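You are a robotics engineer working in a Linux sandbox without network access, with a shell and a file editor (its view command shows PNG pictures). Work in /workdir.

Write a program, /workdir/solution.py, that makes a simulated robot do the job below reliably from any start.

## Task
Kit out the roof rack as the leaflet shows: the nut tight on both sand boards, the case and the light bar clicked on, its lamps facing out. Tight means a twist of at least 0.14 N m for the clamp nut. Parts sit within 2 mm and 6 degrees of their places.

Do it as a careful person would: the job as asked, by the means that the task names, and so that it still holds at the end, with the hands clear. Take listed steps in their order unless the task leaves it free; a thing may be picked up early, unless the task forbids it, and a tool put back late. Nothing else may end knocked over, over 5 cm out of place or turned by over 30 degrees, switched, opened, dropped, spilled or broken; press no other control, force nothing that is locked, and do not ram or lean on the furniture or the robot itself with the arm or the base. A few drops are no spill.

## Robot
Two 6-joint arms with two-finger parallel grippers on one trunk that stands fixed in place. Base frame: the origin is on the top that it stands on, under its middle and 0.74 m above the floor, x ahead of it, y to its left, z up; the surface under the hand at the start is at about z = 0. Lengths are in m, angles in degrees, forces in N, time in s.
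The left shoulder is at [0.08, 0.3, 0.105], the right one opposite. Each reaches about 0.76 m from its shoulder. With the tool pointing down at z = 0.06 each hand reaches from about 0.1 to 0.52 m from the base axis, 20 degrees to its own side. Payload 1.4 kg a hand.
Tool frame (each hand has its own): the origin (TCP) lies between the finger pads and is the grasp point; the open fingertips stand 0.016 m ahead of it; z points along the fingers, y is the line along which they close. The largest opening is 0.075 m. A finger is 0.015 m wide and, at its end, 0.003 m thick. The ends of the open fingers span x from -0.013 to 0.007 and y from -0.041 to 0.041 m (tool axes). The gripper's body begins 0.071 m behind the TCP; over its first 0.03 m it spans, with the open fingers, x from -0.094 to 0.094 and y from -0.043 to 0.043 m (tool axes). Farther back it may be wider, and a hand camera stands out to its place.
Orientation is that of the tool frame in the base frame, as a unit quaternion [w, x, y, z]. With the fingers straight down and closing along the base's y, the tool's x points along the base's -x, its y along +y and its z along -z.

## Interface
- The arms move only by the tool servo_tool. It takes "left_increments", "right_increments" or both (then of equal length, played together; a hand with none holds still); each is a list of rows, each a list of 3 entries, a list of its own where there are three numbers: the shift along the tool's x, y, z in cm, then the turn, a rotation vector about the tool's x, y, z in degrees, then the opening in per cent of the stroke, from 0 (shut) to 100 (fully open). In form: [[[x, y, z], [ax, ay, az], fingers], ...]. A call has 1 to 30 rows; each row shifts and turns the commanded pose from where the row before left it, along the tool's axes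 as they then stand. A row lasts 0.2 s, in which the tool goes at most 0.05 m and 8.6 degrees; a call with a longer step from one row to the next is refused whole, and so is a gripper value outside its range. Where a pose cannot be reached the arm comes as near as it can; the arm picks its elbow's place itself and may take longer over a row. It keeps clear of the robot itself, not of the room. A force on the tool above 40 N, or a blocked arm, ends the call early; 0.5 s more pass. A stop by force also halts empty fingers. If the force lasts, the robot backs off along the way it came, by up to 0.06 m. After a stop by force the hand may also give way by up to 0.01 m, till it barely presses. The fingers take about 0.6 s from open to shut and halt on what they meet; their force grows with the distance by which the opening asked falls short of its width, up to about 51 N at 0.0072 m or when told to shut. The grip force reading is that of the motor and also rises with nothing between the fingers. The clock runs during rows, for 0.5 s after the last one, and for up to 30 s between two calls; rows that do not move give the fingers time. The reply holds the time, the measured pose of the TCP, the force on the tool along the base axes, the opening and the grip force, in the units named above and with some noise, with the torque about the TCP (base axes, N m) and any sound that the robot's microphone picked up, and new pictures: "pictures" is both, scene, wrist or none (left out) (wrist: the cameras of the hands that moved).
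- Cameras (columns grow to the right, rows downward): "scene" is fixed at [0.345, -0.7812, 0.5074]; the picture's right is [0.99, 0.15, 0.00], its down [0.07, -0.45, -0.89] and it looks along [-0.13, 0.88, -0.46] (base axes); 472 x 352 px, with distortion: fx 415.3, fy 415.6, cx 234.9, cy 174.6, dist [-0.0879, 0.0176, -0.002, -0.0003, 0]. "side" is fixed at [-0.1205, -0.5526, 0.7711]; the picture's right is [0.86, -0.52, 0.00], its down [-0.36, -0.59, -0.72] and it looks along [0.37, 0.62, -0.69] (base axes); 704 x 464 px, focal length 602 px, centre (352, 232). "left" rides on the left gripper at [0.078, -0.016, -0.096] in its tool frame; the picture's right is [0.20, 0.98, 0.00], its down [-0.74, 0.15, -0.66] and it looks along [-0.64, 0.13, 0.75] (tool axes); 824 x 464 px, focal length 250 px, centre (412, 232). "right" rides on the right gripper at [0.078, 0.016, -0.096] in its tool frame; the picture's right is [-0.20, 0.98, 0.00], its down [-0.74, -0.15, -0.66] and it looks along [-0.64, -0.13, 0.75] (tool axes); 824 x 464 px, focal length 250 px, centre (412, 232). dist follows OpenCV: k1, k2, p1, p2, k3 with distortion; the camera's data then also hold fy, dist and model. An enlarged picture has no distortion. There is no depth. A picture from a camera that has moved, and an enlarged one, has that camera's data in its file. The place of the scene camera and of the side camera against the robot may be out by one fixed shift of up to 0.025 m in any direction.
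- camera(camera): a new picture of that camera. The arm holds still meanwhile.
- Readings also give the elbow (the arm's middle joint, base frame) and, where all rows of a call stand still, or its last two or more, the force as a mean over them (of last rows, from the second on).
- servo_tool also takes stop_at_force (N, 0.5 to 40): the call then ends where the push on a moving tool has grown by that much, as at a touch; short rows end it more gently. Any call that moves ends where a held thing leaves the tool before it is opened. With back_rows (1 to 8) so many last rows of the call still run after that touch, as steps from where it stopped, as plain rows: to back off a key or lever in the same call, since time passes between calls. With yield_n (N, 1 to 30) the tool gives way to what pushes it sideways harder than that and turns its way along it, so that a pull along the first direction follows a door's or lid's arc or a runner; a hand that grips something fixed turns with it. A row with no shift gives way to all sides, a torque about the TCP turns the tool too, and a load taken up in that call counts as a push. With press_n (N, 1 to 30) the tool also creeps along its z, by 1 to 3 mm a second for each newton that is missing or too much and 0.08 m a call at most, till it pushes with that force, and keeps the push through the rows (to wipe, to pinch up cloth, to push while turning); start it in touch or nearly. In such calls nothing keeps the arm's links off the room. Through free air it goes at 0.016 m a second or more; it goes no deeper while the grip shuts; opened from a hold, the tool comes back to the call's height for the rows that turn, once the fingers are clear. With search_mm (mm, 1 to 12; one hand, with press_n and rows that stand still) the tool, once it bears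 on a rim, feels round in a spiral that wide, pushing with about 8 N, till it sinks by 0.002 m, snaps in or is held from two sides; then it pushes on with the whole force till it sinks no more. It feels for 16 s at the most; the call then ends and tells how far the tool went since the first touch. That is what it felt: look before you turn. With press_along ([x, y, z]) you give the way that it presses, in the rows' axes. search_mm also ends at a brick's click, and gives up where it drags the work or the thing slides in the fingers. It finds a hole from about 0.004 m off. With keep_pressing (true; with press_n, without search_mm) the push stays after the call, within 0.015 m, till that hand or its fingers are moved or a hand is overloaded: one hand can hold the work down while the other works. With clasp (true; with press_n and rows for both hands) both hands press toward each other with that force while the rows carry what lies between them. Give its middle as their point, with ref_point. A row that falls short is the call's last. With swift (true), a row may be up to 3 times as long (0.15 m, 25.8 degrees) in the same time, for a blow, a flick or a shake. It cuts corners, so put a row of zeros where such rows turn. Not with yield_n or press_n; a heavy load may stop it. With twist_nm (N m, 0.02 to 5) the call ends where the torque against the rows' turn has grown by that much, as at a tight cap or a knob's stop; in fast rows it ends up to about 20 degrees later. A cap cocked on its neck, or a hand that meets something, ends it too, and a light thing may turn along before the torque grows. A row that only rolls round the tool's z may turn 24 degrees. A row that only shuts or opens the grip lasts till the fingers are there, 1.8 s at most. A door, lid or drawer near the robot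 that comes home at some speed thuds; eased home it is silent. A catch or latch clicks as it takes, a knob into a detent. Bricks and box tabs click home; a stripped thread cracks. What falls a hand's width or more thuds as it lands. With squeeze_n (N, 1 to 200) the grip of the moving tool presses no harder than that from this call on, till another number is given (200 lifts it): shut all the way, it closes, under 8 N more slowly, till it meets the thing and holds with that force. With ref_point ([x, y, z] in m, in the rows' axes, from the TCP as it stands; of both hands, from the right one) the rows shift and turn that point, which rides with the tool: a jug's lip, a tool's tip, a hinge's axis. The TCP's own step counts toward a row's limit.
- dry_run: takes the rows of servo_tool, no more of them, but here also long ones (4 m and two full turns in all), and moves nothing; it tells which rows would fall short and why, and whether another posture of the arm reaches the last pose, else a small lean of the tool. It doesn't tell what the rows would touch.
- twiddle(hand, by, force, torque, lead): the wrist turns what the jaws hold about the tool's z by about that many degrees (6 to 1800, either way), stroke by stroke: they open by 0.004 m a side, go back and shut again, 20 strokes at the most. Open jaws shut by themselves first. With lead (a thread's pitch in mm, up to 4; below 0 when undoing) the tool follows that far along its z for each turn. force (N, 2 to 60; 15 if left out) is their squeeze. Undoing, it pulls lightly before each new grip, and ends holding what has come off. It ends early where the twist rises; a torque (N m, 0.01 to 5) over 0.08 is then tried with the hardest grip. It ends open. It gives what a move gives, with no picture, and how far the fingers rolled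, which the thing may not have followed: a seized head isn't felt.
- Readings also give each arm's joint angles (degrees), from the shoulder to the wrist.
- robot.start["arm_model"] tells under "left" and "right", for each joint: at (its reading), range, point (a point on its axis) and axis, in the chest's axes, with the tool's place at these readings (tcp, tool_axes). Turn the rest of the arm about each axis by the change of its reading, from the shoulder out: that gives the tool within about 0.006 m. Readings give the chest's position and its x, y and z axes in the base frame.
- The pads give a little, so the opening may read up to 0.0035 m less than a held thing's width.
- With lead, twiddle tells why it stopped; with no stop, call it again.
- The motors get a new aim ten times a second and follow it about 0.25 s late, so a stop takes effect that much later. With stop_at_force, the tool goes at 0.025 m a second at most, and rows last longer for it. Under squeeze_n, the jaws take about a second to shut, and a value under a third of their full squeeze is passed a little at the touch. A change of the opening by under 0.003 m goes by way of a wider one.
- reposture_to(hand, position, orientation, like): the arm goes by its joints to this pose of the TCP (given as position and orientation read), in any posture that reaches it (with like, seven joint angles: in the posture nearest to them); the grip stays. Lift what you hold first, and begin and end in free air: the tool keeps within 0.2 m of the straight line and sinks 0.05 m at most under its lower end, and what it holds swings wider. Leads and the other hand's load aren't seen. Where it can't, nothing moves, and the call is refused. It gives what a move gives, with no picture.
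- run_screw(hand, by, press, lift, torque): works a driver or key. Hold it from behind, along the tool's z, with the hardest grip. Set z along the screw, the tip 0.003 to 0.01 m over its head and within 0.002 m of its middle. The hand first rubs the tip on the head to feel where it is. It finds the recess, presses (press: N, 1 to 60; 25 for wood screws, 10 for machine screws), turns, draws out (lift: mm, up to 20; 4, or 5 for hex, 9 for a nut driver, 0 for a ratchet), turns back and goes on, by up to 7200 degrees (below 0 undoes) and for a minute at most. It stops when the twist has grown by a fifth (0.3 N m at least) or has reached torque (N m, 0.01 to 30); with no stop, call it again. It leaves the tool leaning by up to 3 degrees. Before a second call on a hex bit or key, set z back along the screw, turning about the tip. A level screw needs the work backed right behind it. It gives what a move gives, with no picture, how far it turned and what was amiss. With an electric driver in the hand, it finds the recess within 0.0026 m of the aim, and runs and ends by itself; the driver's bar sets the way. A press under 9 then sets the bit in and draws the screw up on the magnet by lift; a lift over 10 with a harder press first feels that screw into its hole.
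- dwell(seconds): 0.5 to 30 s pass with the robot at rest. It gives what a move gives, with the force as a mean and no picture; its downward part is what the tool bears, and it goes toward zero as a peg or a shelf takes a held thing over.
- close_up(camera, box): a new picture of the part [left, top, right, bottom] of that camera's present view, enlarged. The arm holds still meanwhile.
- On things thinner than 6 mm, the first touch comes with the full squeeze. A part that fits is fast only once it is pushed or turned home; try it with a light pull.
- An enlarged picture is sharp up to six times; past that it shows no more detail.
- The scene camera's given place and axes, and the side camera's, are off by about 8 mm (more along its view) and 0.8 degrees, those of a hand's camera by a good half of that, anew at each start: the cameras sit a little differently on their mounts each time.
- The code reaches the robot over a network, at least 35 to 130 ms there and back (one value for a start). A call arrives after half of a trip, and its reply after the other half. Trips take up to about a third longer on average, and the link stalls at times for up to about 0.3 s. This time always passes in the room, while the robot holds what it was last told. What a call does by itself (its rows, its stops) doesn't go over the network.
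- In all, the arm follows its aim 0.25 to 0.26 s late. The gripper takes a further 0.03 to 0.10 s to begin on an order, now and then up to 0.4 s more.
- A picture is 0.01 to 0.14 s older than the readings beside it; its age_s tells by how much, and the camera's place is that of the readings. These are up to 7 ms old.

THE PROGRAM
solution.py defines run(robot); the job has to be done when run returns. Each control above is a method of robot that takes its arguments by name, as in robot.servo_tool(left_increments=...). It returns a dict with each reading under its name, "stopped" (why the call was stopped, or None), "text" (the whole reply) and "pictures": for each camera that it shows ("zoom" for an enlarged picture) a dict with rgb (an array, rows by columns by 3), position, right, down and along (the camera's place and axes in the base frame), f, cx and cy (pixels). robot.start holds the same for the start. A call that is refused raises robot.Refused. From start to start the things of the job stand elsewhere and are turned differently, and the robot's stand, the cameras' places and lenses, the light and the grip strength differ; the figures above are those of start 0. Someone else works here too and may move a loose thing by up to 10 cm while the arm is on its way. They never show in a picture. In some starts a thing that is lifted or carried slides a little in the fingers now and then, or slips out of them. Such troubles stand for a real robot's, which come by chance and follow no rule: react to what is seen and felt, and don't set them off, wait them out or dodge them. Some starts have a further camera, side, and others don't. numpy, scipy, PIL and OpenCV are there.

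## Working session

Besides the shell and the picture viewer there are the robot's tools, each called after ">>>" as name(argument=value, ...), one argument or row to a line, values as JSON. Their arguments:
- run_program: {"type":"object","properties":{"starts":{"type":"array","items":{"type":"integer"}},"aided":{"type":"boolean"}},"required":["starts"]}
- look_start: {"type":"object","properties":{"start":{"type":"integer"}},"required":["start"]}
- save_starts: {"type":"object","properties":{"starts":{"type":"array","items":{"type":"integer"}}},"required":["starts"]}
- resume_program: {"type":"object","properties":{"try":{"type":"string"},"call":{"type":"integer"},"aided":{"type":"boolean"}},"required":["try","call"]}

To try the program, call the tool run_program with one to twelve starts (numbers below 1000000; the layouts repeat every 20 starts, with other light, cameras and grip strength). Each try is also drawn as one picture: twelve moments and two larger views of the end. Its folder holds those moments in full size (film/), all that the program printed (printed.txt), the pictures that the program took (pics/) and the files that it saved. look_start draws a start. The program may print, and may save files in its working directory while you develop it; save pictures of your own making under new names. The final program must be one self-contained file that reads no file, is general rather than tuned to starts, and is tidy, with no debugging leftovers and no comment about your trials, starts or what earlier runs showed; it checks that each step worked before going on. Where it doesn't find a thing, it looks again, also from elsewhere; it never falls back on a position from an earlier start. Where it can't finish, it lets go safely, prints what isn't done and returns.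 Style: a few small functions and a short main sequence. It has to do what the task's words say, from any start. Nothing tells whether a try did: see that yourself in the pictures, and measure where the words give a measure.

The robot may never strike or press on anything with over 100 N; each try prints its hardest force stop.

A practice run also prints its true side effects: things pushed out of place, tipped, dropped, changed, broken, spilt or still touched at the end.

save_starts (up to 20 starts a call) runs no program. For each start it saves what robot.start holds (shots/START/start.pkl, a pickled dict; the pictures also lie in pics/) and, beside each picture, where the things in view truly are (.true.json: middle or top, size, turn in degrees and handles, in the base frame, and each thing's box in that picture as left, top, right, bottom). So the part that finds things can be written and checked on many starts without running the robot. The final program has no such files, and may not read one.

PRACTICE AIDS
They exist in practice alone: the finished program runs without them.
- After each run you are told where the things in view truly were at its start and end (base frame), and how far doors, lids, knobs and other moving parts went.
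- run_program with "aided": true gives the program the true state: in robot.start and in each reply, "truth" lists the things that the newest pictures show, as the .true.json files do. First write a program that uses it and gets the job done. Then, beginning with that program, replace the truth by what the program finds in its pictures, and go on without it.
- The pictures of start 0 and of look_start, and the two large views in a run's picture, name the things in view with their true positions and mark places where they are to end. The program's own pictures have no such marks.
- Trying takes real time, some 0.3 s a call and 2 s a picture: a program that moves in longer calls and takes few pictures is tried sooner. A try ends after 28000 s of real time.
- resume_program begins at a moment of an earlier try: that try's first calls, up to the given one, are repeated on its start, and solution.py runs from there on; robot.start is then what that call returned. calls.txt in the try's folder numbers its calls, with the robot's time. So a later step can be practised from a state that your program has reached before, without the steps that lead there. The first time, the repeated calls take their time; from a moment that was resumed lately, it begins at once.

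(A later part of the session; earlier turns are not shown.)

```bash
cd /workdir && cat src/a_geom.py src/b_vision.py
```

```text
from collections import namedtuple
from functools import cache, cached_property
from itertools import islice, product, takewhile

import cv2
import numpy as np
from scipy.optimize import least_squares
from scipy.spatial.transform import Rotation

# Lengths are in mm and angles in degrees. A pose is a 4 x 4 matrix.

# ---------------------------------------------------------------- geometry


def pose(shift=(0, 0, 0), turn=(0, 0, 0)):
    T = np.eye(4)
    T[:3, :3], T[:3, 3] = cv2.Rodrigues(np.radians(turn))[0], shift
    return T


def rigid(axes, metres):
    T = np.eye(4)
    T[:3, :3], T[:3, 3] = Rotation.from_matrix(axes).as_matrix(), np.multiply(metres, 1000)
    return T


def upright(x, y, z=0, yaw=0):
    return pose((x, y, z), (0, 0, yaw))


def twist(T):
    """The shift and the turn of a pose, as six numbers."""
    return np.r_[T[:3, 3], np.degrees(Rotation.from_matrix(T[:3, :3]).as_rotvec())]


def inv(T):
    return np.linalg.inv(T)


def apply(T, points):
    return np.asarray(points, float) @ T[:3, :3].T + T[:3, 3]


def unit(v):
    return v / (np.linalg.norm(v, axis=-1, keepdims=True) + 1e-12)


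def dot(a, b):
    return (a * b).sum(-1)


def yaw_of(T):
    return np.degrees(np.arctan2(T[1, 0], T[0, 0]))


def tilt_of(T):
    return np.degrees(np.arccos(np.clip(T[2, 2], -1, 1)))


def levelled(T):
    """The pose with a slight tilt taken out, so that one of its axes is plumb."""
    axis = T[:3, np.abs(T[2, :3]).argmax()]
    turn = np.degrees(np.cross(axis * np.sign(axis[2]), (0, 0, 1)))
    return pose(T[:3, 3], turn) @ pose(-T[:3, 3]) @ T if np.linalg.norm(turn) < 7 else T


def apart(A, B):
    return np.linalg.norm(A[:2, 3] - B[:2, 3])


def off(T, goal):
    """How far a pose is from a goal: sideways, in height, and in its turn."""
    miss = twist(inv(goal) @ T)
    return np.array([np.hypot(*miss[:2]), abs(miss[2]), np.linalg.norm(miss[3:])])


def wrap(angle, period=360):
    return (angle + period / 2) % period - period / 2


def rect(w, l, z, x=0, y=0):
    return np.array([(x + i * w / 2, y + j * l / 2, z) for i, j in ((-1, -1), (1, -1), (1, 1), (-1, 1))])


def panel(w, low, high, x, y):
    return np.array([(x - w / 2, y, low), (x + w / 2, y, low), (x + w / 2, y, high), (x - w / 2, y, high)])


def circle(d, z, x=0, y=0, n=24):
    a = np.arange(n) * 2 * np.pi / n
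    r = d / (1 + np.cos(np.pi / n))
    return np.c_[x + r * np.cos(a), y + r * np.sin(a), np.full(n, z)]


# ------------------------------------------------------------ shape models

# A tone tells how the logarithm of red, green and blue rises into a surface.
LIGHT, DARK = (.4, .4, .4), (-.4, -.4, -.4)
RED, GREEN, BLUE, YELLOW = (1, -.5, -.5), (-1, 2, -1), (-1, 0, 1), (1, 1, -2)
ANY = (0, 0, 0)


class Shape:
    """Convex solids, which hide things, and points along the edges that a camera can find."""

    def __init__(self, spacing=2.0):
        self.spacing = spacing
        self.solids, self.rings, self.rows = [], [], np.zeros((0, 17))

    def edge(self, a, b, face, other, tone, radius=0, owner=-1):
        n = max(1, int(np.linalg.norm(b - a) / self.spacing + .37))
        points = a + np.outer((np.arange(n) + .5) / n, b - a)
        rest = np.r_[unit(b - a), face, other, tone, radius, owner]
        self.rows = np.vstack([self.rows, np.c_[points, np.tile(rest, (n, 1))]])

    def solid(self, rings, tone=None, radius=0):
        """A solid through a stack of rings, grown by a radius; with a tone, its outline is sought."""
        rings = np.array(rings, float)
        middle, after = rings.mean((0, 1)), np.roll(rings, -1, 1)
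        sides = unit(np.cross(after[1:] - rings[:-1], rings[1:] - after[:-1]))
        sides *= np.sign(dot(sides, rings[1:] - middle))[..., None]
        caps = [unit(np.cross(r, np.roll(r, -1, 0)).sum(0)) for r in (rings[0], rings[-1])]
        caps = [c * np.sign(c @ (r[0] - middle)) for c, r in zip(caps, (rings[0], rings[-1]))]
        bands = [np.broadcast_to(caps[0], sides[0].shape), *sides, np.broadcast_to(caps[1], sides[0].shape)]
        for i, j in np.ndindex(rings.shape[:2]) if tone else ():
            style = tone, radius, len(self.solids)
            self.edge(rings[i, j], after[i, j], bands[i][j], bands[i + 1][j], *style)
            if i:
                self.edge(rings[i - 1, j], rings[i, j], bands[i][j - 1], bands[i][j], *style)
        normals, corners = np.vstack([*sides, caps]), rings.reshape(-1, 3)
        self.solids.append((normals, (normals @ corners.T).max(1) + radius, tone))
        self.rings.append(rings + radius * np.sign(rings - middle))
        return self

    def box(self, w, l, low, high, tone=None, radius=0, x=0, y=0):
        w, l = w - 2 * radius, l - 2 * radius
        return self.solid([rect(w, l, low + radius, x, y), rect(w, l, high - radius, x, y)], tone, radius)

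    def post(self, d, low, high, tone=None, x=0, y=0, n=24):
        return self.solid([circle(d, low, x, y, n), circle(d, high, x, y, n)], tone)

    def patch(self, ring, tone, face=(0, 0, 1)):
        """The border of a flat patch on a face."""
        for a, b in zip(ring, np.roll(ring, -1, 0)):
            out = unit(np.cross(b - a, face))
            self.edge(a, b, face, out * np.sign(out @ (a - ring.mean(0))), tone)
        return self

    def hoop(self, d, z, way, tone):
        """The upper (way 1) or lower (way -1) border of a band round a post."""
        ring = circle(d, z)
        for a, b in zip(ring, np.roll(ring, -1, 0)):
            self.edge(a, b, unit((a + b) * (1, 1, 0)), (0, 0, way), tone)
        return self

    @cached_property
    def skin(self):
        """Points all over the sides of the solids."""
        points = []
        for rings in self.rings:
            step = max(6, np.ptp(rings) / 14)
            for low, high in zip(rings, rings[1:]):
                for ring in np.linspace(low, high, 2 + int(np.abs(high - low).max() / step)):
                    points += [np.linspace(a, b, 1 + int(np.abs(b - a).max() / step), endpoint=False)
                               for a, b in zip(ring, np.roll(ring, -1, 0))]
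        return np.vstack(points)

    @cached_property
    def bounds(self):
        corners = np.vstack([rings.reshape(-1, 3) for rings in self.rings])
        return np.array([corners.min(0), corners.max(0)])

    @cached_property
    def crate(self):
        """One solid round the whole shape."""
        return np.vstack([-np.eye(3), np.eye(3)]), np.r_[-self.bounds[0], self.bounds[1]], None

    def lying(self, turn):
        """The pose in which the shape lies on z = 0 after a turn, with its middle over the origin."""
        skin = apply(pose(turn=turn), self.skin)
        return pose(-np.r_[skin.mean(0)[:2], skin[:, 2].min()], turn)

    def distance(self, points, most=40):
        """How near the points come to the solids; below zero inside."""
        points = points[((points > self.bounds[0] - most) & (points < self.bounds[1] + most)).all(1)]
        return min((points @ normals.T - offsets).max(1).min(initial=most) for normals, offsets, _ in self.solids)


def entry(solid, eye, points, margin=0):
    """Where the rays from the eye enter a solid, as a share of the way to the points."""
    normals, offsets, _ = solid
    rate = normals @ (points - eye).T
    share = (offsets + margin - normals @ eye)[:, None] / np.where(rate == 0, 1e-9, rate)
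    enter, leave = np.where(rate < 0, share, 0).max(0), np.where(rate < 0, np.inf, share).min(0)
    return np.where(enter < leave, enter, np.inf)


# ------------------------------------------------------------------ vision

CELL = 2
TABLE_GRID = np.stack(np.broadcast_arrays(*np.ogrid[-130:680:CELL, -660:660:CELL], 15.), -1)
Fit = namedtuple("Fit", "pose share support seen")


class View:
    """A picture, the pose of its camera, and the shapes (with poses) that may hide things in it.

    In a lenient view an edge of the wrong tone counts too, though for less."""

    def __init__(self, picture, camera, screens=(), lenient=False):
        self.rgb = cv2.GaussianBlur(picture["rgb"].astype(np.float32), (0, 0), .6)
        self.log = np.log(self.rgb + 10)
        self.f, self.centre = float(picture["f"]), np.array([picture["cx"], picture["cy"]]) - .5
        self.size = np.array(self.rgb.shape[1::-1])
        self.camera, self.screens, self.lenient, self.slopes = camera, list(screens), lenient, {}

    def pixels(self, points):
        c = apply(inv(self.camera), points)
        return c[..., :2] / np.maximum(c[..., 2:], 1) * self.f + self.centre

    def shows(self, pixels, border=3):
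        return ((pixels > border) & (pixels < self.size - 1 - border)).all(-1)

    def hidden(self, points, margin=1.5, tones=None):
        """Which points lie behind a screen or, if their tone is red, in front of a red one."""
        hidden = np.zeros(len(points), bool)
        for shape, T in self.screens:
            eye, local = apply(inv(T), self.camera[:3, 3]), apply(inv(T), points)
            near = np.flatnonzero(np.isfinite(entry(shape.crate, eye, local, margin)))
            for solid in shape.solids if len(near) else ():
                hidden[near] |= entry(solid, eye, local[near], margin) < 1
                if tones is not None and solid[2] == RED:
                    hidden |= np.isfinite(entry(solid, eye, local)) & np.equal(tones, RED).all(-1)
        return hidden

    def tone_at(self, points, tone):
        return np.median(cv2.remap(self.log, np.float32([self.pixels(points)]), None, cv2.INTER_LINEAR) @ tone)

    def slope(self, tone, blur):
        """The way in which a tone rises across the blurred picture; a sharp rise counts little more than a clear one."""
        if (tone, blur) not in self.slopes:
            level = cv2.GaussianBlur(self.log @ np.float32(tone if any(tone) else LIGHT), (0, 0), blur)
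            down, right = np.gradient(level * 2.5 * blur)
            self.slopes[tone, blur] = np.dstack([right, down]) / (np.hypot(right, down) + .2)[..., None]
        return self.slopes[tone, blur]

    def from_above(self, grid=TABLE_GRID):
        """The picture laid out on a grid, and the cells that it shows well."""
        pixels, coarse = self.pixels(grid), grid[1::3, 1::3]
        shown = self.shows(pixels[1::3, 1::3], 6) & (unit(coarse - self.camera[:3, 3])[..., 2] < -.5)
        shown[shown] = ~self.hidden(coarse[shown], 4, RED)
        plan = cv2.remap(self.log, np.float32(pixels), None, cv2.INTER_LINEAR, borderMode=cv2.BORDER_REPLICATE)
        return plan, shown.repeat(3, 0).repeat(3, 1)


def blobs(plan, shown, tone, width, count):
    """The table's spots, narrower than the width, that stand out most in a tone: each as a pose along its length."""
    level, window = cv2.GaussianBlur(plan @ np.float32(tone), (0, 0), 1), np.ones((width // CELL | 1,) * 2)
    rise = np.where(shown, level - cv2.dilate(cv2.erode(np.where(shown, level, 99), window), window), 0)
    for _ in range(count):
        peak = rise.argmax()
        if rise.flat[peak] < .15:
            return
        labels = cv2.connectedComponents(np.uint8(rise > .6 * rise.flat[peak]))[1]
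        blob = labels == labels.flat[peak]
        rise[cv2.dilate(np.uint8(blob), np.ones((9, 9))) > 0] = 0
        (x, y), sides, yaw = cv2.minAreaRect(np.float32(TABLE_GRID[blob][:, :2]))
        yield upright(x, y, 0, yaw + 90 * (sides[1] > sides[0])), max(sides) + CELL


def rounds(plan, shown, radii, count):
    """The table's spots round which edges run at each of the radii."""
    slope = (np.dstack(np.gradient(plan.mean(2))) @ (1, 1j)) ** 2
    slope /= np.abs(slope) + .0015
    ray, level = np.indices((15, 15)).transpose(1, 2, 0) @ (CELL, CELL * 1j) - CELL * (7 + 7j), shown
    for radius in radii:
        band = np.exp(-.5 * (np.abs(ray) - radius) ** 2)
        ring = band / band.sum() * np.exp(2j * np.angle(ray))
        level = np.minimum(level, cv2.filter2D(slope.real, -1, ring.real) + cv2.filter2D(slope.imag, -1, ring.imag))
    for _ in range(count):
        x, y, _ = TABLE_GRID.reshape(-1, 3)[level.argmax()]
        level[np.hypot(TABLE_GRID[..., 0] - x, TABLE_GRID[..., 1] - y) < 15] = 0
        yield upright(x, y)


class Outline:
    """The points of a shape's edges that a view shows with the shape at pose T."""

    def __init__(self, view, shape, T):
        eye, rows = apply(inv(T), view.camera[:3, 3]), shape.rows
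        front, other = (dot(rows[:, :3] - eye, rows[:, k:k + 3]) < 0 for k in (6, 9))
        index = np.flatnonzero(np.where(rows[:, 16] < 0, front, front != other))
        point, along, face, other, tone, radius, owner = np.split(rows[index], [3, 6, 9, 12, 15, 16], 1)
        across = np.cross(along, unit(point - eye))
        out = unit(across) * np.sign(dot(across, other + face * (owner >= 0)))[:, None]
        point = point + radius * out
        probe = point + .5 * np.where(owner < 0, face, out)
        keep = np.ones(len(point), bool)
        for i, solid in enumerate(shape.solids):
            share = entry(solid, eye, probe)
            alike = (owner[:, 0] >= 0) & (solid[2] is None or (tone == solid[2]).all(1))
            keep &= (owner[:, 0] == i) | (share > 1) & ~(alike & np.isfinite(share))
        whole = keep.sum()
        keep &= view.shows(view.pixels(apply(T, point))) & ~view.hidden(apply(T, probe), tones=tone)
        self.view, self.index, self.tone, self.seen = view, index[keep], tone[keep], keep.sum() / max(whole, 1)
        self.point, self.out = apply(T, point[keep]), out[keep] @ T[:3, :3].T
        flat = self.out @ view.camera[:3, :2]
        self.pixel, self.normal = view.pixels(self.point), unit(flat)
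        self.gain = view.f / apply(inv(view.camera), self.point)[:, 2] / np.linalg.norm(flat, axis=1)
        self.weight = np.linalg.norm(across[keep], axis=1) ** 2

    def slopes(self, frame):
        """How far each point moves along its normal, in pixels, with shifts and turns in a frame."""
        point, out = apply(inv(frame), self.point), self.out @ frame[:3, :3]
        return self.gain[:, None] * np.c_[out, np.radians(np.cross(point, out))]

    def crossings(self, reach):
        """Along each point's normal: the offsets of the picture's edges, and how well each suits."""
        steps, side = np.arange(-reach - 2, reach + 3), self.normal[:, ::-1] * (1, -1)
        grid = self.pixel[:, None] + steps[:, None] * self.normal[:, None]
        rgb = np.mean([cv2.remap(self.view.rgb, np.float32(grid + k * side[:, None]), None, cv2.INTER_LINEAR,
                                 borderMode=cv2.BORDER_REPLICATE) for k in (-1.5, 0, 1.5)], 0)
        sharp = np.linalg.norm(rgb[:, 2:] - rgb[:, :-2], axis=2)
        before, here, after = sharp[:, :-2], sharp[:, 1:-1], sharp[:, 2:]
        rise = np.log(rgb[:, :-4] + 10) - np.log(rgb[:, 4:] + 10)
        step, contrast = dot(rise, self.tone[:, None]), np.abs(rise).mean(2) * 2
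        step = np.where(self.tone.any(1)[:, None], np.maximum(step, np.minimum(contrast, .13 * self.view.lenient)), contrast)
        suit = np.maximum(step - .04, 0) / (np.abs(step) + .2) * ((here >= before) & (here > after))
        return steps[2:-2] + np.clip((after - before) / (4 * here - 2 * before - 2 * after + 1e-6), -.5, .5), suit


def search(view, shape, T, spread, frame, tries=400):
    """Of many poses spread round T in a frame, the one whose outline best follows the blurred picture."""
    line = Outline(view, shape, T)
    if len(line.point) < 8:
        return T, 0
    few = np.arange(0, len(line.point), 1 + len(line.point) // 120)
    points, tones, normals, weights = apply(inv(frame), line.point[few]), line.tone[few], line.normal[few], line.weight[few]
    span = min(np.median(np.linalg.norm(line.slopes(frame) * spread, axis=1)) / 2.5, np.ptp(line.pixel) / 8)
    random, best, sight = np.random.default_rng(0), np.zeros((1, 6)), inv(view.camera) @ frame
    for shrink in (1, .4, .15):
        moves = np.vstack([best, best[random.integers(len(best), size=tries)]
                           + random.normal(size=(tries, 6)) * spread * shrink])
        turns = sight[:3, :3] @ Rotation.from_rotvec(np.radians(moves[:, 3:])).as_matrix()
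        x, y, z = np.float32(turns.swapaxes(0, 1) @ points.T + apply(sight, moves[:, :3]).T[..., None])
        u, v = (c * (view.f / np.maximum(z, 1)) + float(centre) for c, centre in zip((x, y), view.centre))
        blur, score = 2 ** round(np.log2(np.clip(span * shrink ** .6, 1, 8))), 0
        for tone in {tuple(t) for t in tones}:
            own = (tones == tone).all(1)
            slope = cv2.remap(view.slope(tone, blur), u[:, own], v[:, own], cv2.INTER_NEAREST)
            step = -slope[..., 0] * normals[own, 0] - slope[..., 1] * normals[own, 1]
            score = score + (step if any(tone) else np.abs(step)) @ weights[own]
        score = score / weights.sum() - .004 * ((moves / spread) ** 2).sum(1)
        best = moves[np.argsort(-score)[:8]]
    return frame @ pose(best[0, :3], best[0, 3:]) @ inv(frame) @ T, score.max()


def refine(view, shape, T, prior, spread, frame, reaches=(8, 4, 2)):
    """Fits a pose to a view's edges, held to the prior by its spread in a frame.

    The fit tells the share of the seen outline that lies on fitting edges, how many points do, and how much is seen."""
    firmness = np.diag(1 / np.square(spread))
    for reach in reaches:
        line = Outline(view, shape, T)
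        if len(line.point) < 8:
            return Fit(T, 0, 0, 0)
        J, (offsets, suit) = line.slopes(frame), line.crossings(reach + 1)
        move, strayed, each = np.zeros(6), twist(inv(frame) @ T @ inv(prior) @ frame), np.arange(len(J))
        for width in reach * np.array([.8, .6, .45, .35, .3]):
            misses = offsets - (J @ move)[:, None]
            best = (suit * np.exp(-.5 * (misses / (width + .5)) ** 2)).argmax(1)
            miss, found = misses[each, best], suit[each, best]
            w = line.weight * found / (1 + (miss / width) ** 2) ** 2 / (1 + width ** 2)
            move += np.linalg.solve(J.T * w @ J + firmness, J.T @ (w * miss) - firmness @ (strayed + move))
        T = frame @ pose(move[:3], move[3:]) @ inv(frame) @ T
    support = line.weight @ ((np.abs(miss) < np.maximum(1.2, line.gain / 4)) & (found > .15))
    return Fit(T, support / line.weight.sum(), support, line.seen)


def match(view, shape, guesses, spread, frame=None, tries=1000, restarts=0):
    """The best fit of a shape near any of the guesses; the spread counts in a frame, or about the guess.

    While no fit is good, it starts again from scattered poses."""
    starts, random, spread = [], np.random.default_rng(0), np.array(spread)
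    for guess in guesses:
        about = upright(*guess[:3, 3]) if frame is None else frame
        starts.append((*search(view, shape, guess, spread, about, tries), guess, about))
    starts.sort(key=lambda start: -start[1])
    best = max((refine(view, shape, T, guess, spread, about) for T, _, guess, about in starts[:3]), key=evidence)
    for k in range(restarts):
        _, _, guess, about = starts[k % len(starts)]
        if k < len(starts):
            fit = refine(view, shape, guess, guess, spread, about, (4, 3, 2))
        elif best.share < max(.93 - k / 60, .76):
            T = about @ pose(*(random.normal(size=6) * spread * min(k / 20, 1.3)).reshape(2, 3)) @ inv(about) @ guess
            T = search(view, shape, T, spread / 4, about, 100)[0] if k % 2 else T
            fit = refine(view, shape, T, guess, spread, about, (12, 6, 3, 2))
        best = max(best, fit, key=evidence)
    return best


def evidence(fit):
    """The points on fitting edges less those that are not."""
    return fit.support * (2 - 1 / max(fit.share, .01))
```

```bash
cd /workdir && cat src/c_models.py src/d_arm.py
```

```text
# ------------------------------------------------------- the robot's shapes


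@cache
def fingers(width):
    shape = Shape()
    for side in (1, -1):
        rings = [[(x, side * (width / 2 + y), z) for x, y in ((6, inner), (6, outer), (back, thin), (back, inner))]
                 for z, back, inner, outer, thin in ((15.7, -6, 0, 2.8, 2), (-10.2, -28.7, .75, 7.4, 3),
                                                     (-71, -84.3, 4.8, 32.9, 6))]
        shape.solid(rings[:2], DARK).solid(rings[1:], DARK)
    shape.rows = shape.rows[shape.rows[:, 2] > -40]
    return shape.box(100, 100, -130, -71, x=-25)


WRIST = (Shape().box(110, 92, -101, -68, x=-39).box(10, 92, -70, -56, x=-89).post(165, -240, -135, x=-44, n=12)
         .solid([rect(30, 60, -92, 77), rect(44, 60, -120, 82)]))
TRUNK = (Shape().post(100, 0, 40, n=12).post(76, 0, 100, n=12).post(90, 0, 150, None, 60, 300, 12)
         .post(90, 0, 150, None, 60, -300, 12).solid([circle(50, 90, n=8), circle(56, 500, -150, n=8)]))

# -------------------------------------------------------- the job's shapes
# The rack's frame: on the table under the stud, with y towards the light bar and x across the deck.

DECK = 30
WELLS = (24.2, 42.2, -8, -114), (24.2, 42.2, 36, -114), (39.2, 51.2, 78, -56)
PEGS = (77.8, 3.2), (77.8, 47.3), (0, 91.8), (84.2, 91.8)


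def rack_shape(slats):
    shape = Shape(2.5)
    for w, l, x, y in WELLS:
        shape.patch(rect(w, l, 39.6, x, y), LIGHT).patch(rect(w - 6.2, l - 6.2, 38, x, y), DARK)
        shape.box(w, l, DECK, 37.5, x=x, y=y)
    shape.patch(circle(21.4, 41.5, 90, -118), LIGHT).patch(circle(14.7, 39.9, 90, -118), DARK)
    shape.post(21.5, DECK, 38, None, 90, -118, 8)
    for y, top, spot in ((-38, 48, 2.6), (0, 57, 4.1), (38, 48, 2.6)):
        shape.patch(rect(23.8, 11.9, 34, 0, y), LIGHT).box(25, 13, DECK, 33.9, y=y)
        shape.patch(circle(spot, top, 0, y, 8), LIGHT).post(7, 34, top - 1, y=y, n=8)
    for x, y in PEGS:
        shape.patch(circle(3.2, 33.8, x, y, 8), LIGHT)
    for x, y in product((-34.1, 118), (-156.2, 116.2)):
        shape.patch(circle(6.8, 10.3, x, y, 12), BLUE)
    shape.spacing = 8
    for x in 42 + 11.39 * np.arange(-6, 7) if slats else ():
        for side in (1, -1):
            ends = np.array([(x + 1.22 * side, y, 29.4) for y in (-135, 95)])
            shape.edge(*ends, (0, 0, 1), (side, 0, 0), DARK)
    shape.spacing = 4
    shape.box(163.6, 254, 25.7, 28.5, DARK, x=42, y=-19.3).box(175.3, 288.2, .4, 8.3, YELLOW, x=41.9, y=-20)
    shape.box(150, 240, 8, 26, x=42, y=-20).box(162, 5, 38, 43, x=42, y=-143.5)
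    return shape.box(5, 215, 38, 43, x=-36.5, y=-38).box(5, 215, 38, 43, x=120.5, y=-38)


def board_shape():
    shape = Shape().box(111.9, 31.7, 0, 6, RED, .5)
    for x in (-38, 0, 38):
        shape.patch(circle(6.9, 6, x, 0, 12), DARK)
    return shape


def nut_shape():
    shape = Shape(1.5).solid([circle(19.55, .6), circle(19.55, 11.2)], ANY)
    return shape.patch(circle(18.8, 12), ANY).patch(circle(8.7, 12, n=16), ANY)


def bar_shape():
    """Its glossy ends mirror the table, so its length is taken from its top and its stripe."""
    shape = Shape(3).box(127.6, 15.5, 0, 20.2, DARK)
    shape.patch(rect(128, 15, 20.2), DARK).patch(rect(122.2, 5.25, 20.9, 0, 5.7), YELLOW)
    y, z, along, owner = shape.rows[:, [1, 2, 3, 16]].T
    lengthwise = (np.abs(along) > .9) & ((owner == 0) & ((y < 0) | (z < 1)) | (z > 20.5))
    ends = shape.rows[(np.abs(along) < .1) & (owner < 0)]
    shape.rows = np.vstack([shape.rows[lengthwise], ends, ends[ends[:, 2] > 20.5].repeat(4, 0)])
    return shape.box(122, 2, 6, 17, y=8)


def case_shape():
    shape = Shape().box(70.1, 44.1, 0, 22, YELLOW, .8).box(71.9, 45.8, 22, 30.5, YELLOW, 2.7)
    for x, y in product((-20, 20), (-23, 23)):
        shape.patch(panel(6, 15.4, 27.6, x, y), DARK, (0, np.sign(y), 0))
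    return shape


def cool_box_shape():
    shape = Shape(1.5).box(43.7, 31.3, .2, 27, BLUE, 1.8).box(45, 33, 25.4, 32.3, LIGHT, 2)
    for x, y in product((-11, 11), (-16.7, 16.7)):
        shape.patch(panel(5.9, 20.1, 28.4, x, y), DARK, (0, np.sign(y), 0))
    return shape


def can_shape(tone):
    side = (-15.75, 1.4), (15.75, 1.4), (15.75, 33.3), (7.15, 38.7), (-15.75, 38.7)
    shape = Shape(1.5).solid([[(x, y, z) for x, z in side] for y in (-6.9, 6.9)], tone, 1.4)
    cap = [apply(pose((14.9, 0, 40.9), (0, 33, 0)), circle(6.8, z, n=16)) for z in (-4.7, 0)]
    return shape.box(22, 15, 39, 47.5, x=-5).solid(cap, DARK)


def extinguisher_shape():
    shape = Shape(1.5).solid([circle(d, z) for d, z in ((13, 0), (14, .7), (14, 30.1), (12.2, 34), (6, 36.5))], RED)
    shape.rows = shape.rows[np.abs(shape.rows[:, 2] - 20) > 7.5]
    shape.hoop(14, 14.2, 1, RED).hoop(14, 25.9, -1, RED).post(5.6, 35, 41.5, n=8)
    return shape.box(9.7, 2.2, 43.2, 44.6, DARK, x=2)


def leaflet_shape():
    face = np.array([(0, -210, 1), (0, 210, 1), (134, 210, 265), (134, -210, 265)])
    shape = Shape(8).solid([rect(190, 416, 0, 97), rect(2, 416, 260, 135)])
    return shape.patch(face, LIGHT, unit(np.array([-265, 0, 134])))


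RACK_ROUGH, RACK, LEAFLET = rack_shape(False), rack_shape(True), leaflet_shape()


class Part:
    """A part of the kit. In its own frame it stands on z = 0 with its length along x.

    place: its pose on the rack; turns: the yaws at which it looks the same; entry: how far above its place it
    meets its mount; grips: the ways to hold it, the best first, as yaws of the hand, width and height of the fingertips;
    squeeze: the force to hold it with; thread: how far above its place it rests before it is screwed down."""

    def __init__(self, name, shape, tones, place, turns, entry, grips, squeeze=30, clicks=False, thread=0):
        self.name, self.shape, self.tones, self.place, self.turns = name, shape, tones, upright(*place), turns
        self.entry, self.grips, self.squeeze, self.clicks, self.thread = entry, grips, squeeze, clicks, thread
        self.size, self.over = np.ptp(shape.bounds, axis=0), shape.bounds[1, 2] - grips[0][2] + 7
        self.doubts = (0,) if len(turns) > 1 else (0, 180) if self.size[0] > 25 else range(0, 360, 15)
        self.stands = [np.eye(4)]
        self.sides = [shape.lying((turn, 0, 0)) for turn in (90, -90) if self.size[2] > .9 * self.size[1]]
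        self.pose, self.done, self.fallen = None, False, False
        self.mistaken, self.used, self.looks, self.searches = [], [], 0, 0

    @property
    def places(self):
        return [self.place @ upright(0, 0, 0, turn) for turn in self.turns]

    @property
    def rests(self):
        """The ways in which it may lie: once it may have fallen, also on its sides."""
        return self.stands + self.sides if self.fallen else self.stands

    @property
    def leans(self):
        """The angles at which the hand may lean against its z."""
        steep = (60, 75, 90, 105, 120) if tilt_of(self.pose) > 30 else ()
        return (0,) if self.thread and not self.fallen else (0, 12, 22, 30, 34, 38, 43, 46, *steep)


def kit():
    """The parts in the leaflet's order."""
    any_way, sides, ends = range(0, 360, 30), (0, 180), (90, 270)
    can_grips = [(sides, 16.6, 20), (ends, 34.3, 20), (ends, 34.3, 28)]
    boards = [Part(f"{nth} sand board", board_shape(), [RED], (0, 0, z, 90), (0, 180), 57 - z, [(sides, 31.7, 1.5)])
              for nth, z in (("first", 34), ("second", 40))]
    for board in boards:
        board.stands.insert(0, upright(0, 0, 14))
    return boards + [
        Part("clamp nut", nut_shape(), [], (0, 0, 46, 0), any_way, 11,
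             [(any_way, 19.5, 3)], thread=5.5),
        Part("light bar", bar_shape(), [YELLOW, DARK], (42.1, 91.9, DECK, 0), (0,), 5, [(sides, 16, 9)], clicks=True),
        Part("cargo case", case_shape(), [YELLOW], (77.8, 25.2, DECK, 90), (0, 180), 5, [(sides, 45.8, 13)], 14, True),
        Part("cool box", cool_box_shape(), [BLUE, LIGHT], (78, -56, DECK, 90), (0, 180), 10,
             [(sides, 33, 16), (ends, 45, 16)], 14),
        Part("green jerry can", can_shape(GREEN), [GREEN], (36, -114, DECK, 90), (0,), 10, can_grips, 20),
        Part("red jerry can", can_shape(RED), [RED], (-8, -114, DECK, 90), (0,), 10, can_grips, 20),
        Part("extinguisher", extinguisher_shape(), [RED], (90, -118, DECK, -90), (0,), 12,
             [(any_way, 14, 18)], 20)]


# -------------------------------------------------------------------- arms

DOWN = pose(turn=(0, 180, 0))
STROKE, CAMERA = 75, (78.2, 16.2, -96.3)
LEAST_BEND = 27  # A straighter elbow sets the arm swinging.
MOVING = [0, 1, 3, 4, 5, 6]
BACK_OFF = np.array([1.2, -1.3, -1.5, 2, .8, 1])
HAND_BALLS = np.array([(84, 21, -122, 18), (-40, 0, -108, 72), (-36, 0, -190, 71), (0, 48, -42, 18), (0, -48, -42, 18),
                       (-84, 51, -60, 20), (-84, -51, -60, 20), (-10, 30, -9, 12), (-10, -30, -9, 12)])
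BODY_RODS = np.array([(0, 0, 90, -135, 0, 410, 19), (0, 0, 0, 0, 0, 56, 54), (60, -300, 0, 0, 0, 56, 68),
                      (60, 300, 0, 0, 0, 56, 84), (73, 315, 105, 0, 0, 264, 50)])
Held = namedtuple("Held", "part pose width clicked")


class Trouble(Exception):
    """A step did not work."""


def raised(T, height):
    return pose((0, 0, height)) @ T


def backed(T, distance):
    return T @ pose((0, 0, -distance))


def gap(points, radii, rods):
    """The least distance between balls and rods; a rod is given by its start, its way and its radius."""
    reach, ways = points[:, None] - rods[:, :3], rods[:, 3:6]
    reach -= ways * np.clip(dot(reach, ways) / dot(ways, ways), 0, 1)[..., None]
    return (np.linalg.norm(reach, axis=2) - radii - rods[:, 6]).min()


def camera_pose(picture):
    return rigid(np.transpose([picture[axis] for axis in ("right", "down", "along")]), picture["position"])


class Arm:
    """One arm with its gripper and camera. Its poses are true ones: the readings with the joints' offsets."""

    def __init__(self, robot, side):
        self.robot, self.side, self.opening, self.held, self.barred = robot, side, STROKE, None, []
        model, chest = robot.start["arm_model"][side], robot.start["chest position"]
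        self.zero, self.limits, points, axes = (np.array(model[k])[MOVING] for k in ("at", "range", "point", "axis"))
        self.points, self.axes, self.offsets = (points + chest) * 1000, unit(axes), np.zeros(6)
        self.at_zero = rigid(np.transpose(model["tool_axes"]), np.add(model["tcp"], chest))
        self.limits[2, 0] = LEAST_BEND
        self.base, self.inward = self.points[0, :2], -np.sign(self.points[0, 1])
        self.take(robot.start)
        self.picture = robot.start["pictures"][side]
        self.given_mount = inv(self.tool) @ camera_pose(self.picture)
        self.given_mount[:3, 3] = np.multiply(CAMERA, (1, self.inward, 1))
        self.bias = pose((self.tool @ self.given_mount - camera_pose(self.picture))[:3, 3])
        view, here = View(self.picture, self.given_mount), np.eye(4)
        self.mount = inv(match(view, fingers(STROKE), [here], (5, 4, 5, .4, .4, .4), here).pose) @ self.given_mount

    def take(self, reply):
        """Keeps a reply's readings."""
        read = {key[len(self.side) + 1:]: value for key, value in reply.items() if key.startswith(self.side)}
        tool = rigid(Rotation.from_quat(np.roll(read["orientation"], -1)).as_matrix(), read["position"])
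        self.joints = self.converge(tool, np.array(read["joint angles"])[MOVING])[0]
        self.reply, self.width = reply, read["width"] * 1000
        return reply

    @property
    def tool(self):
        return self.pose_at(self.joints)

    def pose_at(self, joints):
        return self.forward(joints + self.offsets)[0]

    def forward(self, joints):
        """The tool's pose at these joint angles, how it moves with each of them, and where the joints are."""
        T, points, axes = np.eye(4), np.zeros((6, 3)), np.zeros((6, 3))
        for i, (point, axis) in enumerate(zip(self.points, self.axes)):
            points[i], axes[i] = apply(T, point), T[:3, :3] @ axis
            turn = pose(turn=axis * (joints[i] - self.zero[i]))
            turn[:3, 3] = point - turn[:3, :3] @ point
            T = T @ turn
        T = T @ self.at_zero
        return T, np.c_[np.radians(np.cross(axes, T[:3, 3] - points)), axes].T, points

    def converge(self, T, joints):
        for _ in range(15):
            now, slopes, _ = self.forward(joints)
            error = np.r_[T[:3, 3] - now[:3, 3], twist(T @ inv(now))[3:]]
            if np.abs(error).max() < .01:
                return joints, True
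            step = np.linalg.solve(slopes.T @ slopes + 1e-3 * np.eye(6), slopes.T @ error)
            joints = joints + step * min(1, 30 / np.abs(step).max())
        return joints, False

    def bearing(self, T):
        return np.degrees(np.arctan2(*(T[:2, 3] - self.base)[::-1]))

    def limbs(self, joints):
        """The middles of the hand's balls and of the joints, mirrored to the robot's right side."""
        (tool, _, points), mirror = self.forward(joints), (1, self.inward, 1)
        return apply(tool, HAND_BALLS[:, :3] * mirror) * mirror, points * mirror

    def room(self, joints):
        """How far the hand and the forearm keep from the rest of the robot, and from poses that were barred."""
        hand, (_, shoulder, elbow, wrist, *_) = self.limbs(joints)
        return min(gap(hand, HAND_BALLS[:, 3:], np.vstack([BODY_RODS, np.r_[shoulder, elbow - shoulder, 44]])),
                   gap(np.linspace(elbow, wrist, 7), 33, BODY_RODS[:1]),
                   *(max(0, np.linalg.norm(hand - barred, axis=1).max() - 25) for barred in self.barred))

    def bar(self, joints):
        self.barred.append(self.limbs(joints)[0])

    def slack(self, joints):
        """How far the joints are from their limits, or from bringing the hand too near the robot."""
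        return min(*joints - self.limits[:, 0], *self.limits[:, 1] - joints, self.room(joints) / 2 + 2)

    def solve(self, T, margin=3):
        """The joint readings for a pose of the tool; None if it is out of reach."""
        swing, roll = self.bearing(T), wrap(yaw_of(T @ DOWN) - self.bearing(T))
        if np.linalg.norm(backed(T, 250)[:2, 3] - self.base) > 540:
            return None
        joints, reached = self.converge(T, np.r_[swing * self.axes[0, 2], self.zero[1:5], roll * self.axes[5, 2]])
        return joints - self.offsets if reached and self.slack(joints - self.offsets) > margin else None

    def polar(self, bearing, radius, z, roll=0, lean=0):
        """A pose of the tool about the arm's base; the bearing and the roll count inward."""
        swing = upright(*self.base, 0, bearing * self.inward)
        return swing @ pose((radius, 0, z), (0, -lean, 0)) @ upright(0, 0, 0, roll * self.inward) @ DOWN

    def path(self, stations, stride, start):
        """Joint angles in small steps from a start through the stations."""
        path = []
        for before, after in zip((start, *stations), stations):
            move = twist(inv(self.pose_at(before)) @ self.pose_at(after))
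            size = max(np.abs(after - before).max(), np.linalg.norm(move[3:]), np.linalg.norm(move[:3]) / 5)
            path += list(np.linspace(before, after, 2 + int(size / stride))[1:])
        return path

    def increments(self, rows):
        return {self.side + "_increments": [[list(row[:3] / 10), list(row[3:]), 100 * self.opening / STROKE]
                                            for row in rows]}

    def servo(self, rows, **options):
        """Plays rows of shifts and turns, and tells why the arm was stopped, if it was."""
        for i in range(0, len(rows), 30):
            reply = self.take(self.robot.servo_tool(**self.increments(rows[i:i + 30]), **options))
            if self.held and any(sound in reply["text"] for sound in ("snap", "click")):
                self.held = self.held._replace(clicked=True)
            if self.held and (self.width < self.held.width - 5 or "left the tool" in reply["text"]):
                part, self.held = self.held.part, None
                part.pose, part.fallen = upright(*self.tool[:2, 3], DECK), True
                raise Trouble(f"the {part.name} slipped out of the fingers")
            if "would meet" in reply["text"]:
                self.bar(self.joints)
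                raise Trouble(f"the {self.side} arm would meet the robot")
            if reply["stopped"]:
                return reply["stopped"]
        return None

    def move(self, stations, stride=8, start=None):
        """Moves the command as from the start, by default the present joints, through the stations."""
        if any(joints is None for joints in stations):
            raise Trouble("a pose is out of reach")
        start, rows = self.joints if start is None else start, []
        for move in self.steps([start, *self.path(stations, stride, start)]):
            pieces = 1 + int(max(np.linalg.norm(move[:3]) / 49, np.linalg.norm(move[3:]) / 8.5))
            rows += [move / pieces] * pieces
        if stopped := self.servo(rows):
            raise Trouble(f"the {self.side} arm was stopped: {stopped}")

    def steps(self, path):
        poses = [self.forward(joints)[0] for joints in path]
        return [twist(inv(before) @ after) for before, after in zip(poses, poses[1:])]

    def passes(self, stations):
        """Whether the arm can go through the stations without meeting the robot."""
        path = [self.joints, *self.path(stations, 8, self.joints)]
        rows = self.steps(path[:-1:1 + len(path) // 30] + path[-1:])
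        return min(map(self.room, path)) > 35 or "would meet" not in self.robot.dry_run(**self.increments(rows))["text"]

    def line(self, T):
        """Stations along the straight way to a pose, as far as the arm reaches."""
        move = twist(inv(self.tool) @ T)
        shares = np.linspace(0, 1, 2 + int(np.linalg.norm(move[:3]) / 15))[1:]
        stations = (self.solve(self.tool @ pose(move[:3] * share, move[3:] * share), .3) for share in shares)
        return list(takewhile(lambda joints: joints is not None, stations)) or [None]

    def withdraw(self, T):
        """Goes straight to a pose above, making up for what the joints' friction holds back."""
        for _ in range(2):
            if T[2, 3] - self.tool[2, 3] > 9:
                self.move(self.line(T), 3)

    def settle(self, T, tolerance):
        """Brings the tool over a pose, coming down the same way each time so that the joints' friction acts alike."""
        goal = self.solve(T, .3)
        if goal is None:
            raise Trouble("a pose is out of reach")
        back = np.clip(goal + BACK_OFF, *(self.limits + (.3, -.3)).T)
        for trust in (1, 1, .6, .5, .4, .4):
            self.move([back, back, goal], 1.5, goal + trust * (self.joints - goal))
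            if np.linalg.norm((self.tool - T)[:3, 3] * (1, 1, .3)) < tolerance:
                break

    def grip(self, opening):
        self.opening = min(opening, STROKE)
        self.servo([np.zeros(6)] * 3)

    def squeeze(self, force):
        self.opening = 0
        self.servo([np.zeros(6)] * 8, squeeze_n=force)

    def press(self, force, rows):
        self.servo([np.zeros(6)] * rows, press_n=force, press_along=list(-self.tool[2, :3]))

    def shoot(self, points=None):
        """A new picture with the arm at rest; with points, enlarged to the part of the view that holds them."""
        for _ in range(4):
            before, shot = self.tool, self.shot(self.photograph(points))
            if np.linalg.norm((self.tool - before)[:3, 3]) < 1.6:
                break
            self.take(self.robot.dwell(seconds=2))
        return shot

    def photograph(self, points):
        if points is None:
            return self.robot.camera(camera=self.side)["pictures"][self.side]
        whole = View(self.picture, self.tool @ self.mount)
        pixels = np.clip(whole.pixels(points), 0, whole.size)
        half = whole.size / 2 * np.clip(((np.ptp(pixels, axis=0) + 20) / whole.size).max(), .2, 1)
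        middle = np.clip((pixels.min(0) + pixels.max(0)) / 2, half, whole.size - half)
        box = [int(edge) for edge in (*middle - half, *middle + half)]
        return self.robot.close_up(camera=self.side, box=box)["pictures"]["zoom"]

    def shot(self, picture):
        self.joints = self.converge(self.bias @ camera_pose(picture) @ inv(self.given_mount), self.joints)[0]
        return Shot(self, self.joints, round(self.width), picture)


class Shot:
    """A picture with the state of the arm that took it."""

    def __init__(self, arm, joints, width, picture):
        self.arm, self.joints, self.width, self.picture = arm, joints, width, picture

    @property
    def tool(self):
        return self.arm.pose_at(self.joints)

    def view(self, screens=(), lenient=False):
        return View(self.picture, self.tool @ self.arm.mount, [(fingers(self.width), self.tool), *screens], lenient)
```

```bash
cd /workdir && cat src/e_scene.py src/f_plan.py
```

```text
# --------------------------------------------------------------- the scene

ARM_ERROR = np.array([.7, .7, .7, 2.5, 2.5, 2.5])


class Scene:
    """What is known of the table: the rack, the leaflets and the parts."""

    def __init__(self, arms):
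        self.arms, self.parts = arms, kit()
        self.rack, self.leaflets, self.sightings, self.room = None, [], [], 0

    def things(self, but=None):
        """The shapes that stand on the table, with their poses."""
        things = [(part.shape, part.pose) for part in self.parts if part.pose is not None]
        things += [(LEAFLET, T) for T in self.leaflets] + [(TRUNK, np.eye(4))]
        things += [(RACK, self.rack)] if self.rack is not None else []
        return [thing for thing in things if thing[0] is not but]

    def arms_near(self, T):
        return sorted(self.arms, key=lambda arm: np.linalg.norm(T[:2, 3] - arm.base))

    def find_rack(self, shots):
        """Takes the darkest area of the deck's size for the rack, and fits it in each picture."""
        if self.rack is None:
            dark = 0
            for plan, shown in (shot.view(self.things()).from_above() for shot in shots):
                dark += shown * np.sign(np.percentile(plan.mean(2)[shown], 80) - .55 - plan.mean(2))
            deck = cv2.blur(np.clip(dark, -1, 1), (252 // CELL, 162 // CELL)) - (TABLE_GRID[..., 0] < 120)
            guess = upright(*TABLE_GRID.reshape(-1, 3)[deck.argmax(), :2] - (42, -20))
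        else:
            guess = self.rack
        for shot in shots:
            guesses = [guess @ upright(0, 0, 0, yaw) for yaw in (0, -8, 8)]
            view, frame = shot.view(self.things(RACK)), upright(*shot.tool[:3, 3])
            fit = match(view, RACK_ROUGH, guesses, (9, 9, 6, 2.5, 2.5, 4), frame, 1500)
            if fit.share > .7 and fit.support > 200:
                self.sightings.append((shot.arm, shot.joints, inv(shot.tool) @ fit.pose))
        if self.sightings:
            self.calibrate(guess)

    def calibrate(self, guess):
        """Fits the rack's place and the joints' offsets to all sightings of the rack."""
        def misfit(x):
            rack, offsets = upright(*x[:2], 0, x[2]), dict(zip(self.arms, x[3:].reshape(2, 6)))
            misses = [twist(inv(arm.forward(joints + offsets[arm])[0]) @ rack @ inv(seen)) / (1.5, 1.5, 1.5, .5, .5, .5)
                      for arm, joints, seen in self.sightings]
            return np.r_[np.ravel(misses), x[3:] / np.tile(ARM_ERROR, 2)]

        x = least_squares(misfit, np.r_[guess[:2, 3], yaw_of(guess), np.zeros(12)], loss="soft_l1", f_scale=2).x
        self.rack = upright(*x[:2], 0, x[2])
        for arm, offsets in zip(self.arms, x[3:].reshape(2, 6)):
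            arm.offsets = offsets

    def find_leaflets(self, shots):
        """Fits leaning sheets along the back of the table."""
        guesses = [self.rack @ upright(215, y) for y in range(-150, 800, 90)]
        fits = [match(view, LEAFLET, guesses, (20, 35, 3, 1, 1, 4), tries=500)
                for view in (shot.view([(RACK, self.rack)]) for shot in shots)]
        for fit in sorted(fits, key=evidence, reverse=True):
            if evidence(fit) > 20 and all(apart(fit.pose, other) > 380 for other in self.leaflets):
                self.leaflets.append(upright(*fit.pose[:2, 3], 0, yaw_of(fit.pose)))

    def ground(self, points):
        """The height of the deck or the table under the points."""
        return DECK * (np.abs(apply(inv(self.rack), points)[..., :2] - (42, -20)) < (84, 129)).all(-1)

    def spot(self, shots, parts):
        """Gives each of the parts the best of its fits in the pictures, and notes where the table is bare."""
        fits, grid = {part: [] for part in parts}, TABLE_GRID.copy()
        if any(part.fallen for part in parts):
            grid[..., 2] += self.ground(grid)
        for part in parts:
            part.pose = None
        for shot in shots:
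            view = shot.view(self.things())
            plan, shown = view.from_above(grid)
            edges = cv2.morphologyEx(cv2.medianBlur(plan, 5), cv2.MORPH_GRADIENT, np.ones((3, 3))).max(2) > .2
            self.room = np.maximum(self.room, CELL * cv2.distanceTransform(np.uint8(shown & ~edges), cv2.DIST_L2, 3))
            for part in parts:
                fits[part] += [fit for at in hints(part, plan, shown) if (fit := self.fit(part, view, at))]
        for part in parts:
            for fit in sorted(fits[part], key=evidence, reverse=True):
                if self.vacant(fit.pose) and all(apart(fit.pose, T) > 20 for T in part.mistaken):
                    part.pose = fit.pose
                    break

    def fit(self, part, view, at):
        """A part's fit near a hint, if it is a fair one. On the deck it may lean on something."""
        ground, length = self.ground(at[:3, 3]), part.size[0]
        yaws = range(0, 360 // len(part.turns), 180 if length > 100 else 45) if length > 25 or part.fallen else [0]
        guesses = [at @ upright(0, 0, ground * 1.1, yaw) @ rest for rest in part.rests for yaw in yaws]
        spread, restarts = ((7, 7, 5, 10, 10, 14), 40) if ground else ((7, 7, 2, 1, 1, 14), 0)
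        fit = match(view, part.shape, guesses, spread, tries=300, restarts=restarts)
        grey = part.tones or view.tone_at(apply(fit.pose, circle(14, 12)), YELLOW) < .9
        return fit if fit.share > .78 and fit.seen > .45 and grey else None

    def bare_spots(self, part, rest, near):
        """Poses at which a part has room to rest, the nearest first."""
        cells = TABLE_GRID[::18, ::18][self.room[::18, ::18] > 25]
        spots = [upright(x, y, 0, yaw) @ rest for x, y, _ in cells for yaw in range(0, 360, 60)
                 if 150 < x < 480 and abs(y) < 560 and all(np.hypot(*arm.base - (x, y)) > 190 for arm in self.arms)]
        for spot in sorted(spots, key=lambda spot: apart(spot, near)):
            skin = apply(spot, part.shape.skin)
            room = self.room[tuple(((skin - TABLE_GRID[0, 0])[:, :2] // CELL).astype(int).T)].min()
            if room > 12 and all(shape.distance(apply(inv(T), skin)) > 15 for shape, T in self.things(part.shape)):
                yield spot

    def vacant(self, at):
        return all(part.shape.distance(apply(inv(part.pose), [at[:3, 3]])) > 14
                   for part in self.parts if part.pose is not None and not part.done)


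def hints(part, plan, shown):
    """Where a part may be: at blobs of its tones or, without tones, at rings."""
    length, width, height = part.size
    if not part.tones:
        return rounds(plan, shown, (9.5, 4.3), 6 if part.fallen else 4)
    return [at for tone in part.tones for at, extent in blobs(plan, shown, tone, int(width + height + 12), 3)
            if .4 * length < extent < 1.3 * length + 2 * height]


# ---------------------------------------------------------------- planning

CARRY, TIP = 135, 15.7
PARK = -50, 280, 200, 0, 15
GAPS = 22, 18, 14, 10
Plan = namedtuple("Plan", "score arm grasp width goal")
GIVES = sorted(product(range(-24, 25, 6), range(0, 13, 2)), key=lambda give: abs(give[0] + 1) + 2 * give[1])


def clearance(things, tool, opening, held=None):
    """How near the hand and its load come to the things."""
    points = [fingers(round(opening)).skin, WRIST.skin] + ([apply(held.pose, held.part.shape.skin)] if held else [])
    points = apply(tool, np.vstack(points))
    table = (points[:, 2] + 5 - np.linalg.norm(points - tool[:3, 3], axis=1) / 10).min()
    return min(table, *(shape.distance(apply(inv(T), points)) for shape, T in things))


def widest(things, tool, width):
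    """The opening of the fingers round a part of this width, as wide as the things near by allow."""
    openings = [min(width + extra, STROKE) for extra in GAPS]
    return next((opening for opening in openings if clearance(things, tool, opening) > 3), openings[-1])


def ascent(arm, T):
    """Stations from a pose up to the carrying height, leaning and drawing in or out where the arm must."""
    stations, given, radial = [], np.zeros(2), upright(*T[:3, 3], arm.bearing(T))
    for rise in np.arange(0, max(CARRY - T[2, 3], 0) + 15, 20):
        for shift, lean in given + GIVES:
            joints = arm.solve(radial @ pose((shift, 0, rise), (0, -lean, 0)) @ inv(radial) @ T, .3)
            if joints is not None and (arm.room(joints) > 10 or not rise):
                stations.append(joints)
                given = np.array([shift, lean])
                break
    return stations


def travel(scene, arm, T):
    """Takes the tool up, over everything and down to a pose, with the other arm out of the way."""
    for other in scene.arms:
        if other is not arm and apart(other.tool, other.polar(*PARK)) > 40:
            cross(scene, other, other.polar(*PARK))
    cross(scene, arm, T)


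def cross(scene, arm, T):
    up, down, things = ascent(arm, arm.tool) or [arm.joints], ascent(arm, T)[::-1], scene.things()
    if not down:
        raise Trouble("a pose is out of reach")
    ends = [(arm.bearing(E) * arm.inward, wrap(yaw_of(E @ DOWN) - arm.bearing(E)) * arm.inward) for E in (arm.tool, T)]
    detours = [[]] + [[arm.solve(arm.polar(bearing, radius, z, np.clip(roll, -105, 105), 12)) for bearing, roll in ends]
                      for radius, z in ((300, 170), (240, 190), (170, 190))]
    routes = [[up[-1], *detour, down[0]] for detour in detours if all(joints is not None for joints in detour)]
    margins = [min(22, *(min(clearance(things, arm.pose_at(joints), arm.width, arm.held), arm.room(joints) + 10)
                         for joints in arm.path(route[1:], 10, route[0]))) for route in routes]
    for _, route in sorted(zip(margins, routes), key=lambda pair: -pair[0]):
        if arm.passes(stations := up[1:] + route[1:] + down[1:]):
            return arm.move(stations)
    arm.bar(down[-1])
    raise Trouble(f"the {arm.side} arm has no free way")


def outlook(scene, arm, target, distance, rolls):
    """A pose of the tool that points at a target from a distance, as upright as can be, with the earliest roll."""
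    bearing, radius = arm.bearing(target) * arm.inward, np.linalg.norm(target[:2, 3] - arm.base)
    for lean, roll in product((0, 15, -15, 30, -30, 45), rolls):
        T = backed(arm.polar(bearing, radius, target[2, 3], roll, lean), distance)
        if arm.solve(T, 5) is not None and clearance(scene.things(), T, STROKE) > 15:
            return T
    return None


def ways_to_hold(arms, part):
    """The grips on a part at each lean of the hand; those that were used before score less."""
    leans = sorted({side * lean for side in (1, -1) for lean in part.leans})
    for rank, (yaws, width, height) in enumerate(part.grips):
        rolled = np.degrees(np.arctan2(*part.pose[2, 1::-1])) if len(yaws) > 2 and tilt_of(part.pose) > 7 else 0
        for arm, yaw, lean in product(arms, yaws, leans):
            pads = upright(0, 0, height + 5 + 4 * abs(np.sin(np.radians(lean))), yaw + rolled) @ pose(turn=(0, lean, 0))
            grasp = backed(pads @ DOWN, TIP - (5 if abs(lean) < 40 else 4 if abs(lean) == 90 else 1.5))
            used = sum(plan.arm is arm and off(plan.grasp, grasp)[2] < 5 for plan in part.used)
            yield Plan(-rank - 3 * used, arm, grasp, width, None)


def rated(scene, part, plans, at, setting):
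    """The plans whose hand can take a part from a pose or set it there; the best keep far from things and limits."""
    things, kept = scene.things(part.shape), []
    for plan in plans:
        T = at @ plan.grasp
        if tilt_of(T @ DOWN) > 52:
            continue
        ends = T, raised(T, 32) if setting else backed(T, part.over)
        stations = list(takewhile(lambda joints: joints is not None, map(plan.arm.solve, ends)))
        if len(stations) == 2 and (clear := min(clearance(things, end, plan.width + 9) for end in ends)) > 1:
            clear = clear if setting else max(0, clearance(things, T, min(plan.width + GAPS[0], STROKE)))
            low_view = max(0, T[2, 3] + 60 - (T @ plan.arm.mount)[2, 3]) / (4 if setting else 10)
            strain = tilt_of(T @ DOWN) / 12 + (stations[0][5] / 100) ** 2 + low_view
            score = min(clear, 7) + min(18, *map(plan.arm.slack, stations)) / 3 - strain
            kept.append(plan._replace(score=plan.score + score, goal=at if setting else plan.goal))
    return kept


def best_of(plans):
    return max(plans, key=lambda plan: plan.score, default=Plan(-np.inf, *[None] * 4))


def plan_move(scene, part, goals):
    """The best way to take a part to one of the goals, or else to a bare spot from which it can be taken there.

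    A toppled part is first stood up on a bare spot; failing that, it is laid down where that can be done."""
    ways, at = list(ways_to_hold(scene.arms, part)), levelled(part.pose)
    picks, toppled = rated(scene, part, ways, at, False), tilt_of(at) > 30
    best = best_of(plan for goal in goals if not toppled for plan in rated(scene, part, picks, goal, True))
    if best.score > 12 or not picks:
        return best
    stops = [(np.eye(4), [plan for goal in goals for plan in rated(scene, part, ways, goal, True)], 6)]
    if toppled:
        stops += [(part.shape.lying(twist(at)[3:]), [way for way in ways if tilt_of(way.grasp @ DOWN) < 50], 20)]
    for rest, onward, cost in stops:
        for tried, spot in enumerate(islice(scene.bare_spots(part, rest, at), 300)):
            if best.score > 22 - cost - tried / 10:
                break
            first = best_of(rated(scene, part, picks, spot, True))
            if first.score - cost > best.score:
                second = best_of(rated(scene, part, onward, spot, False))
                best = best_of([best, first._replace(score=min(first.score, second.score) - cost)])
    return best
```

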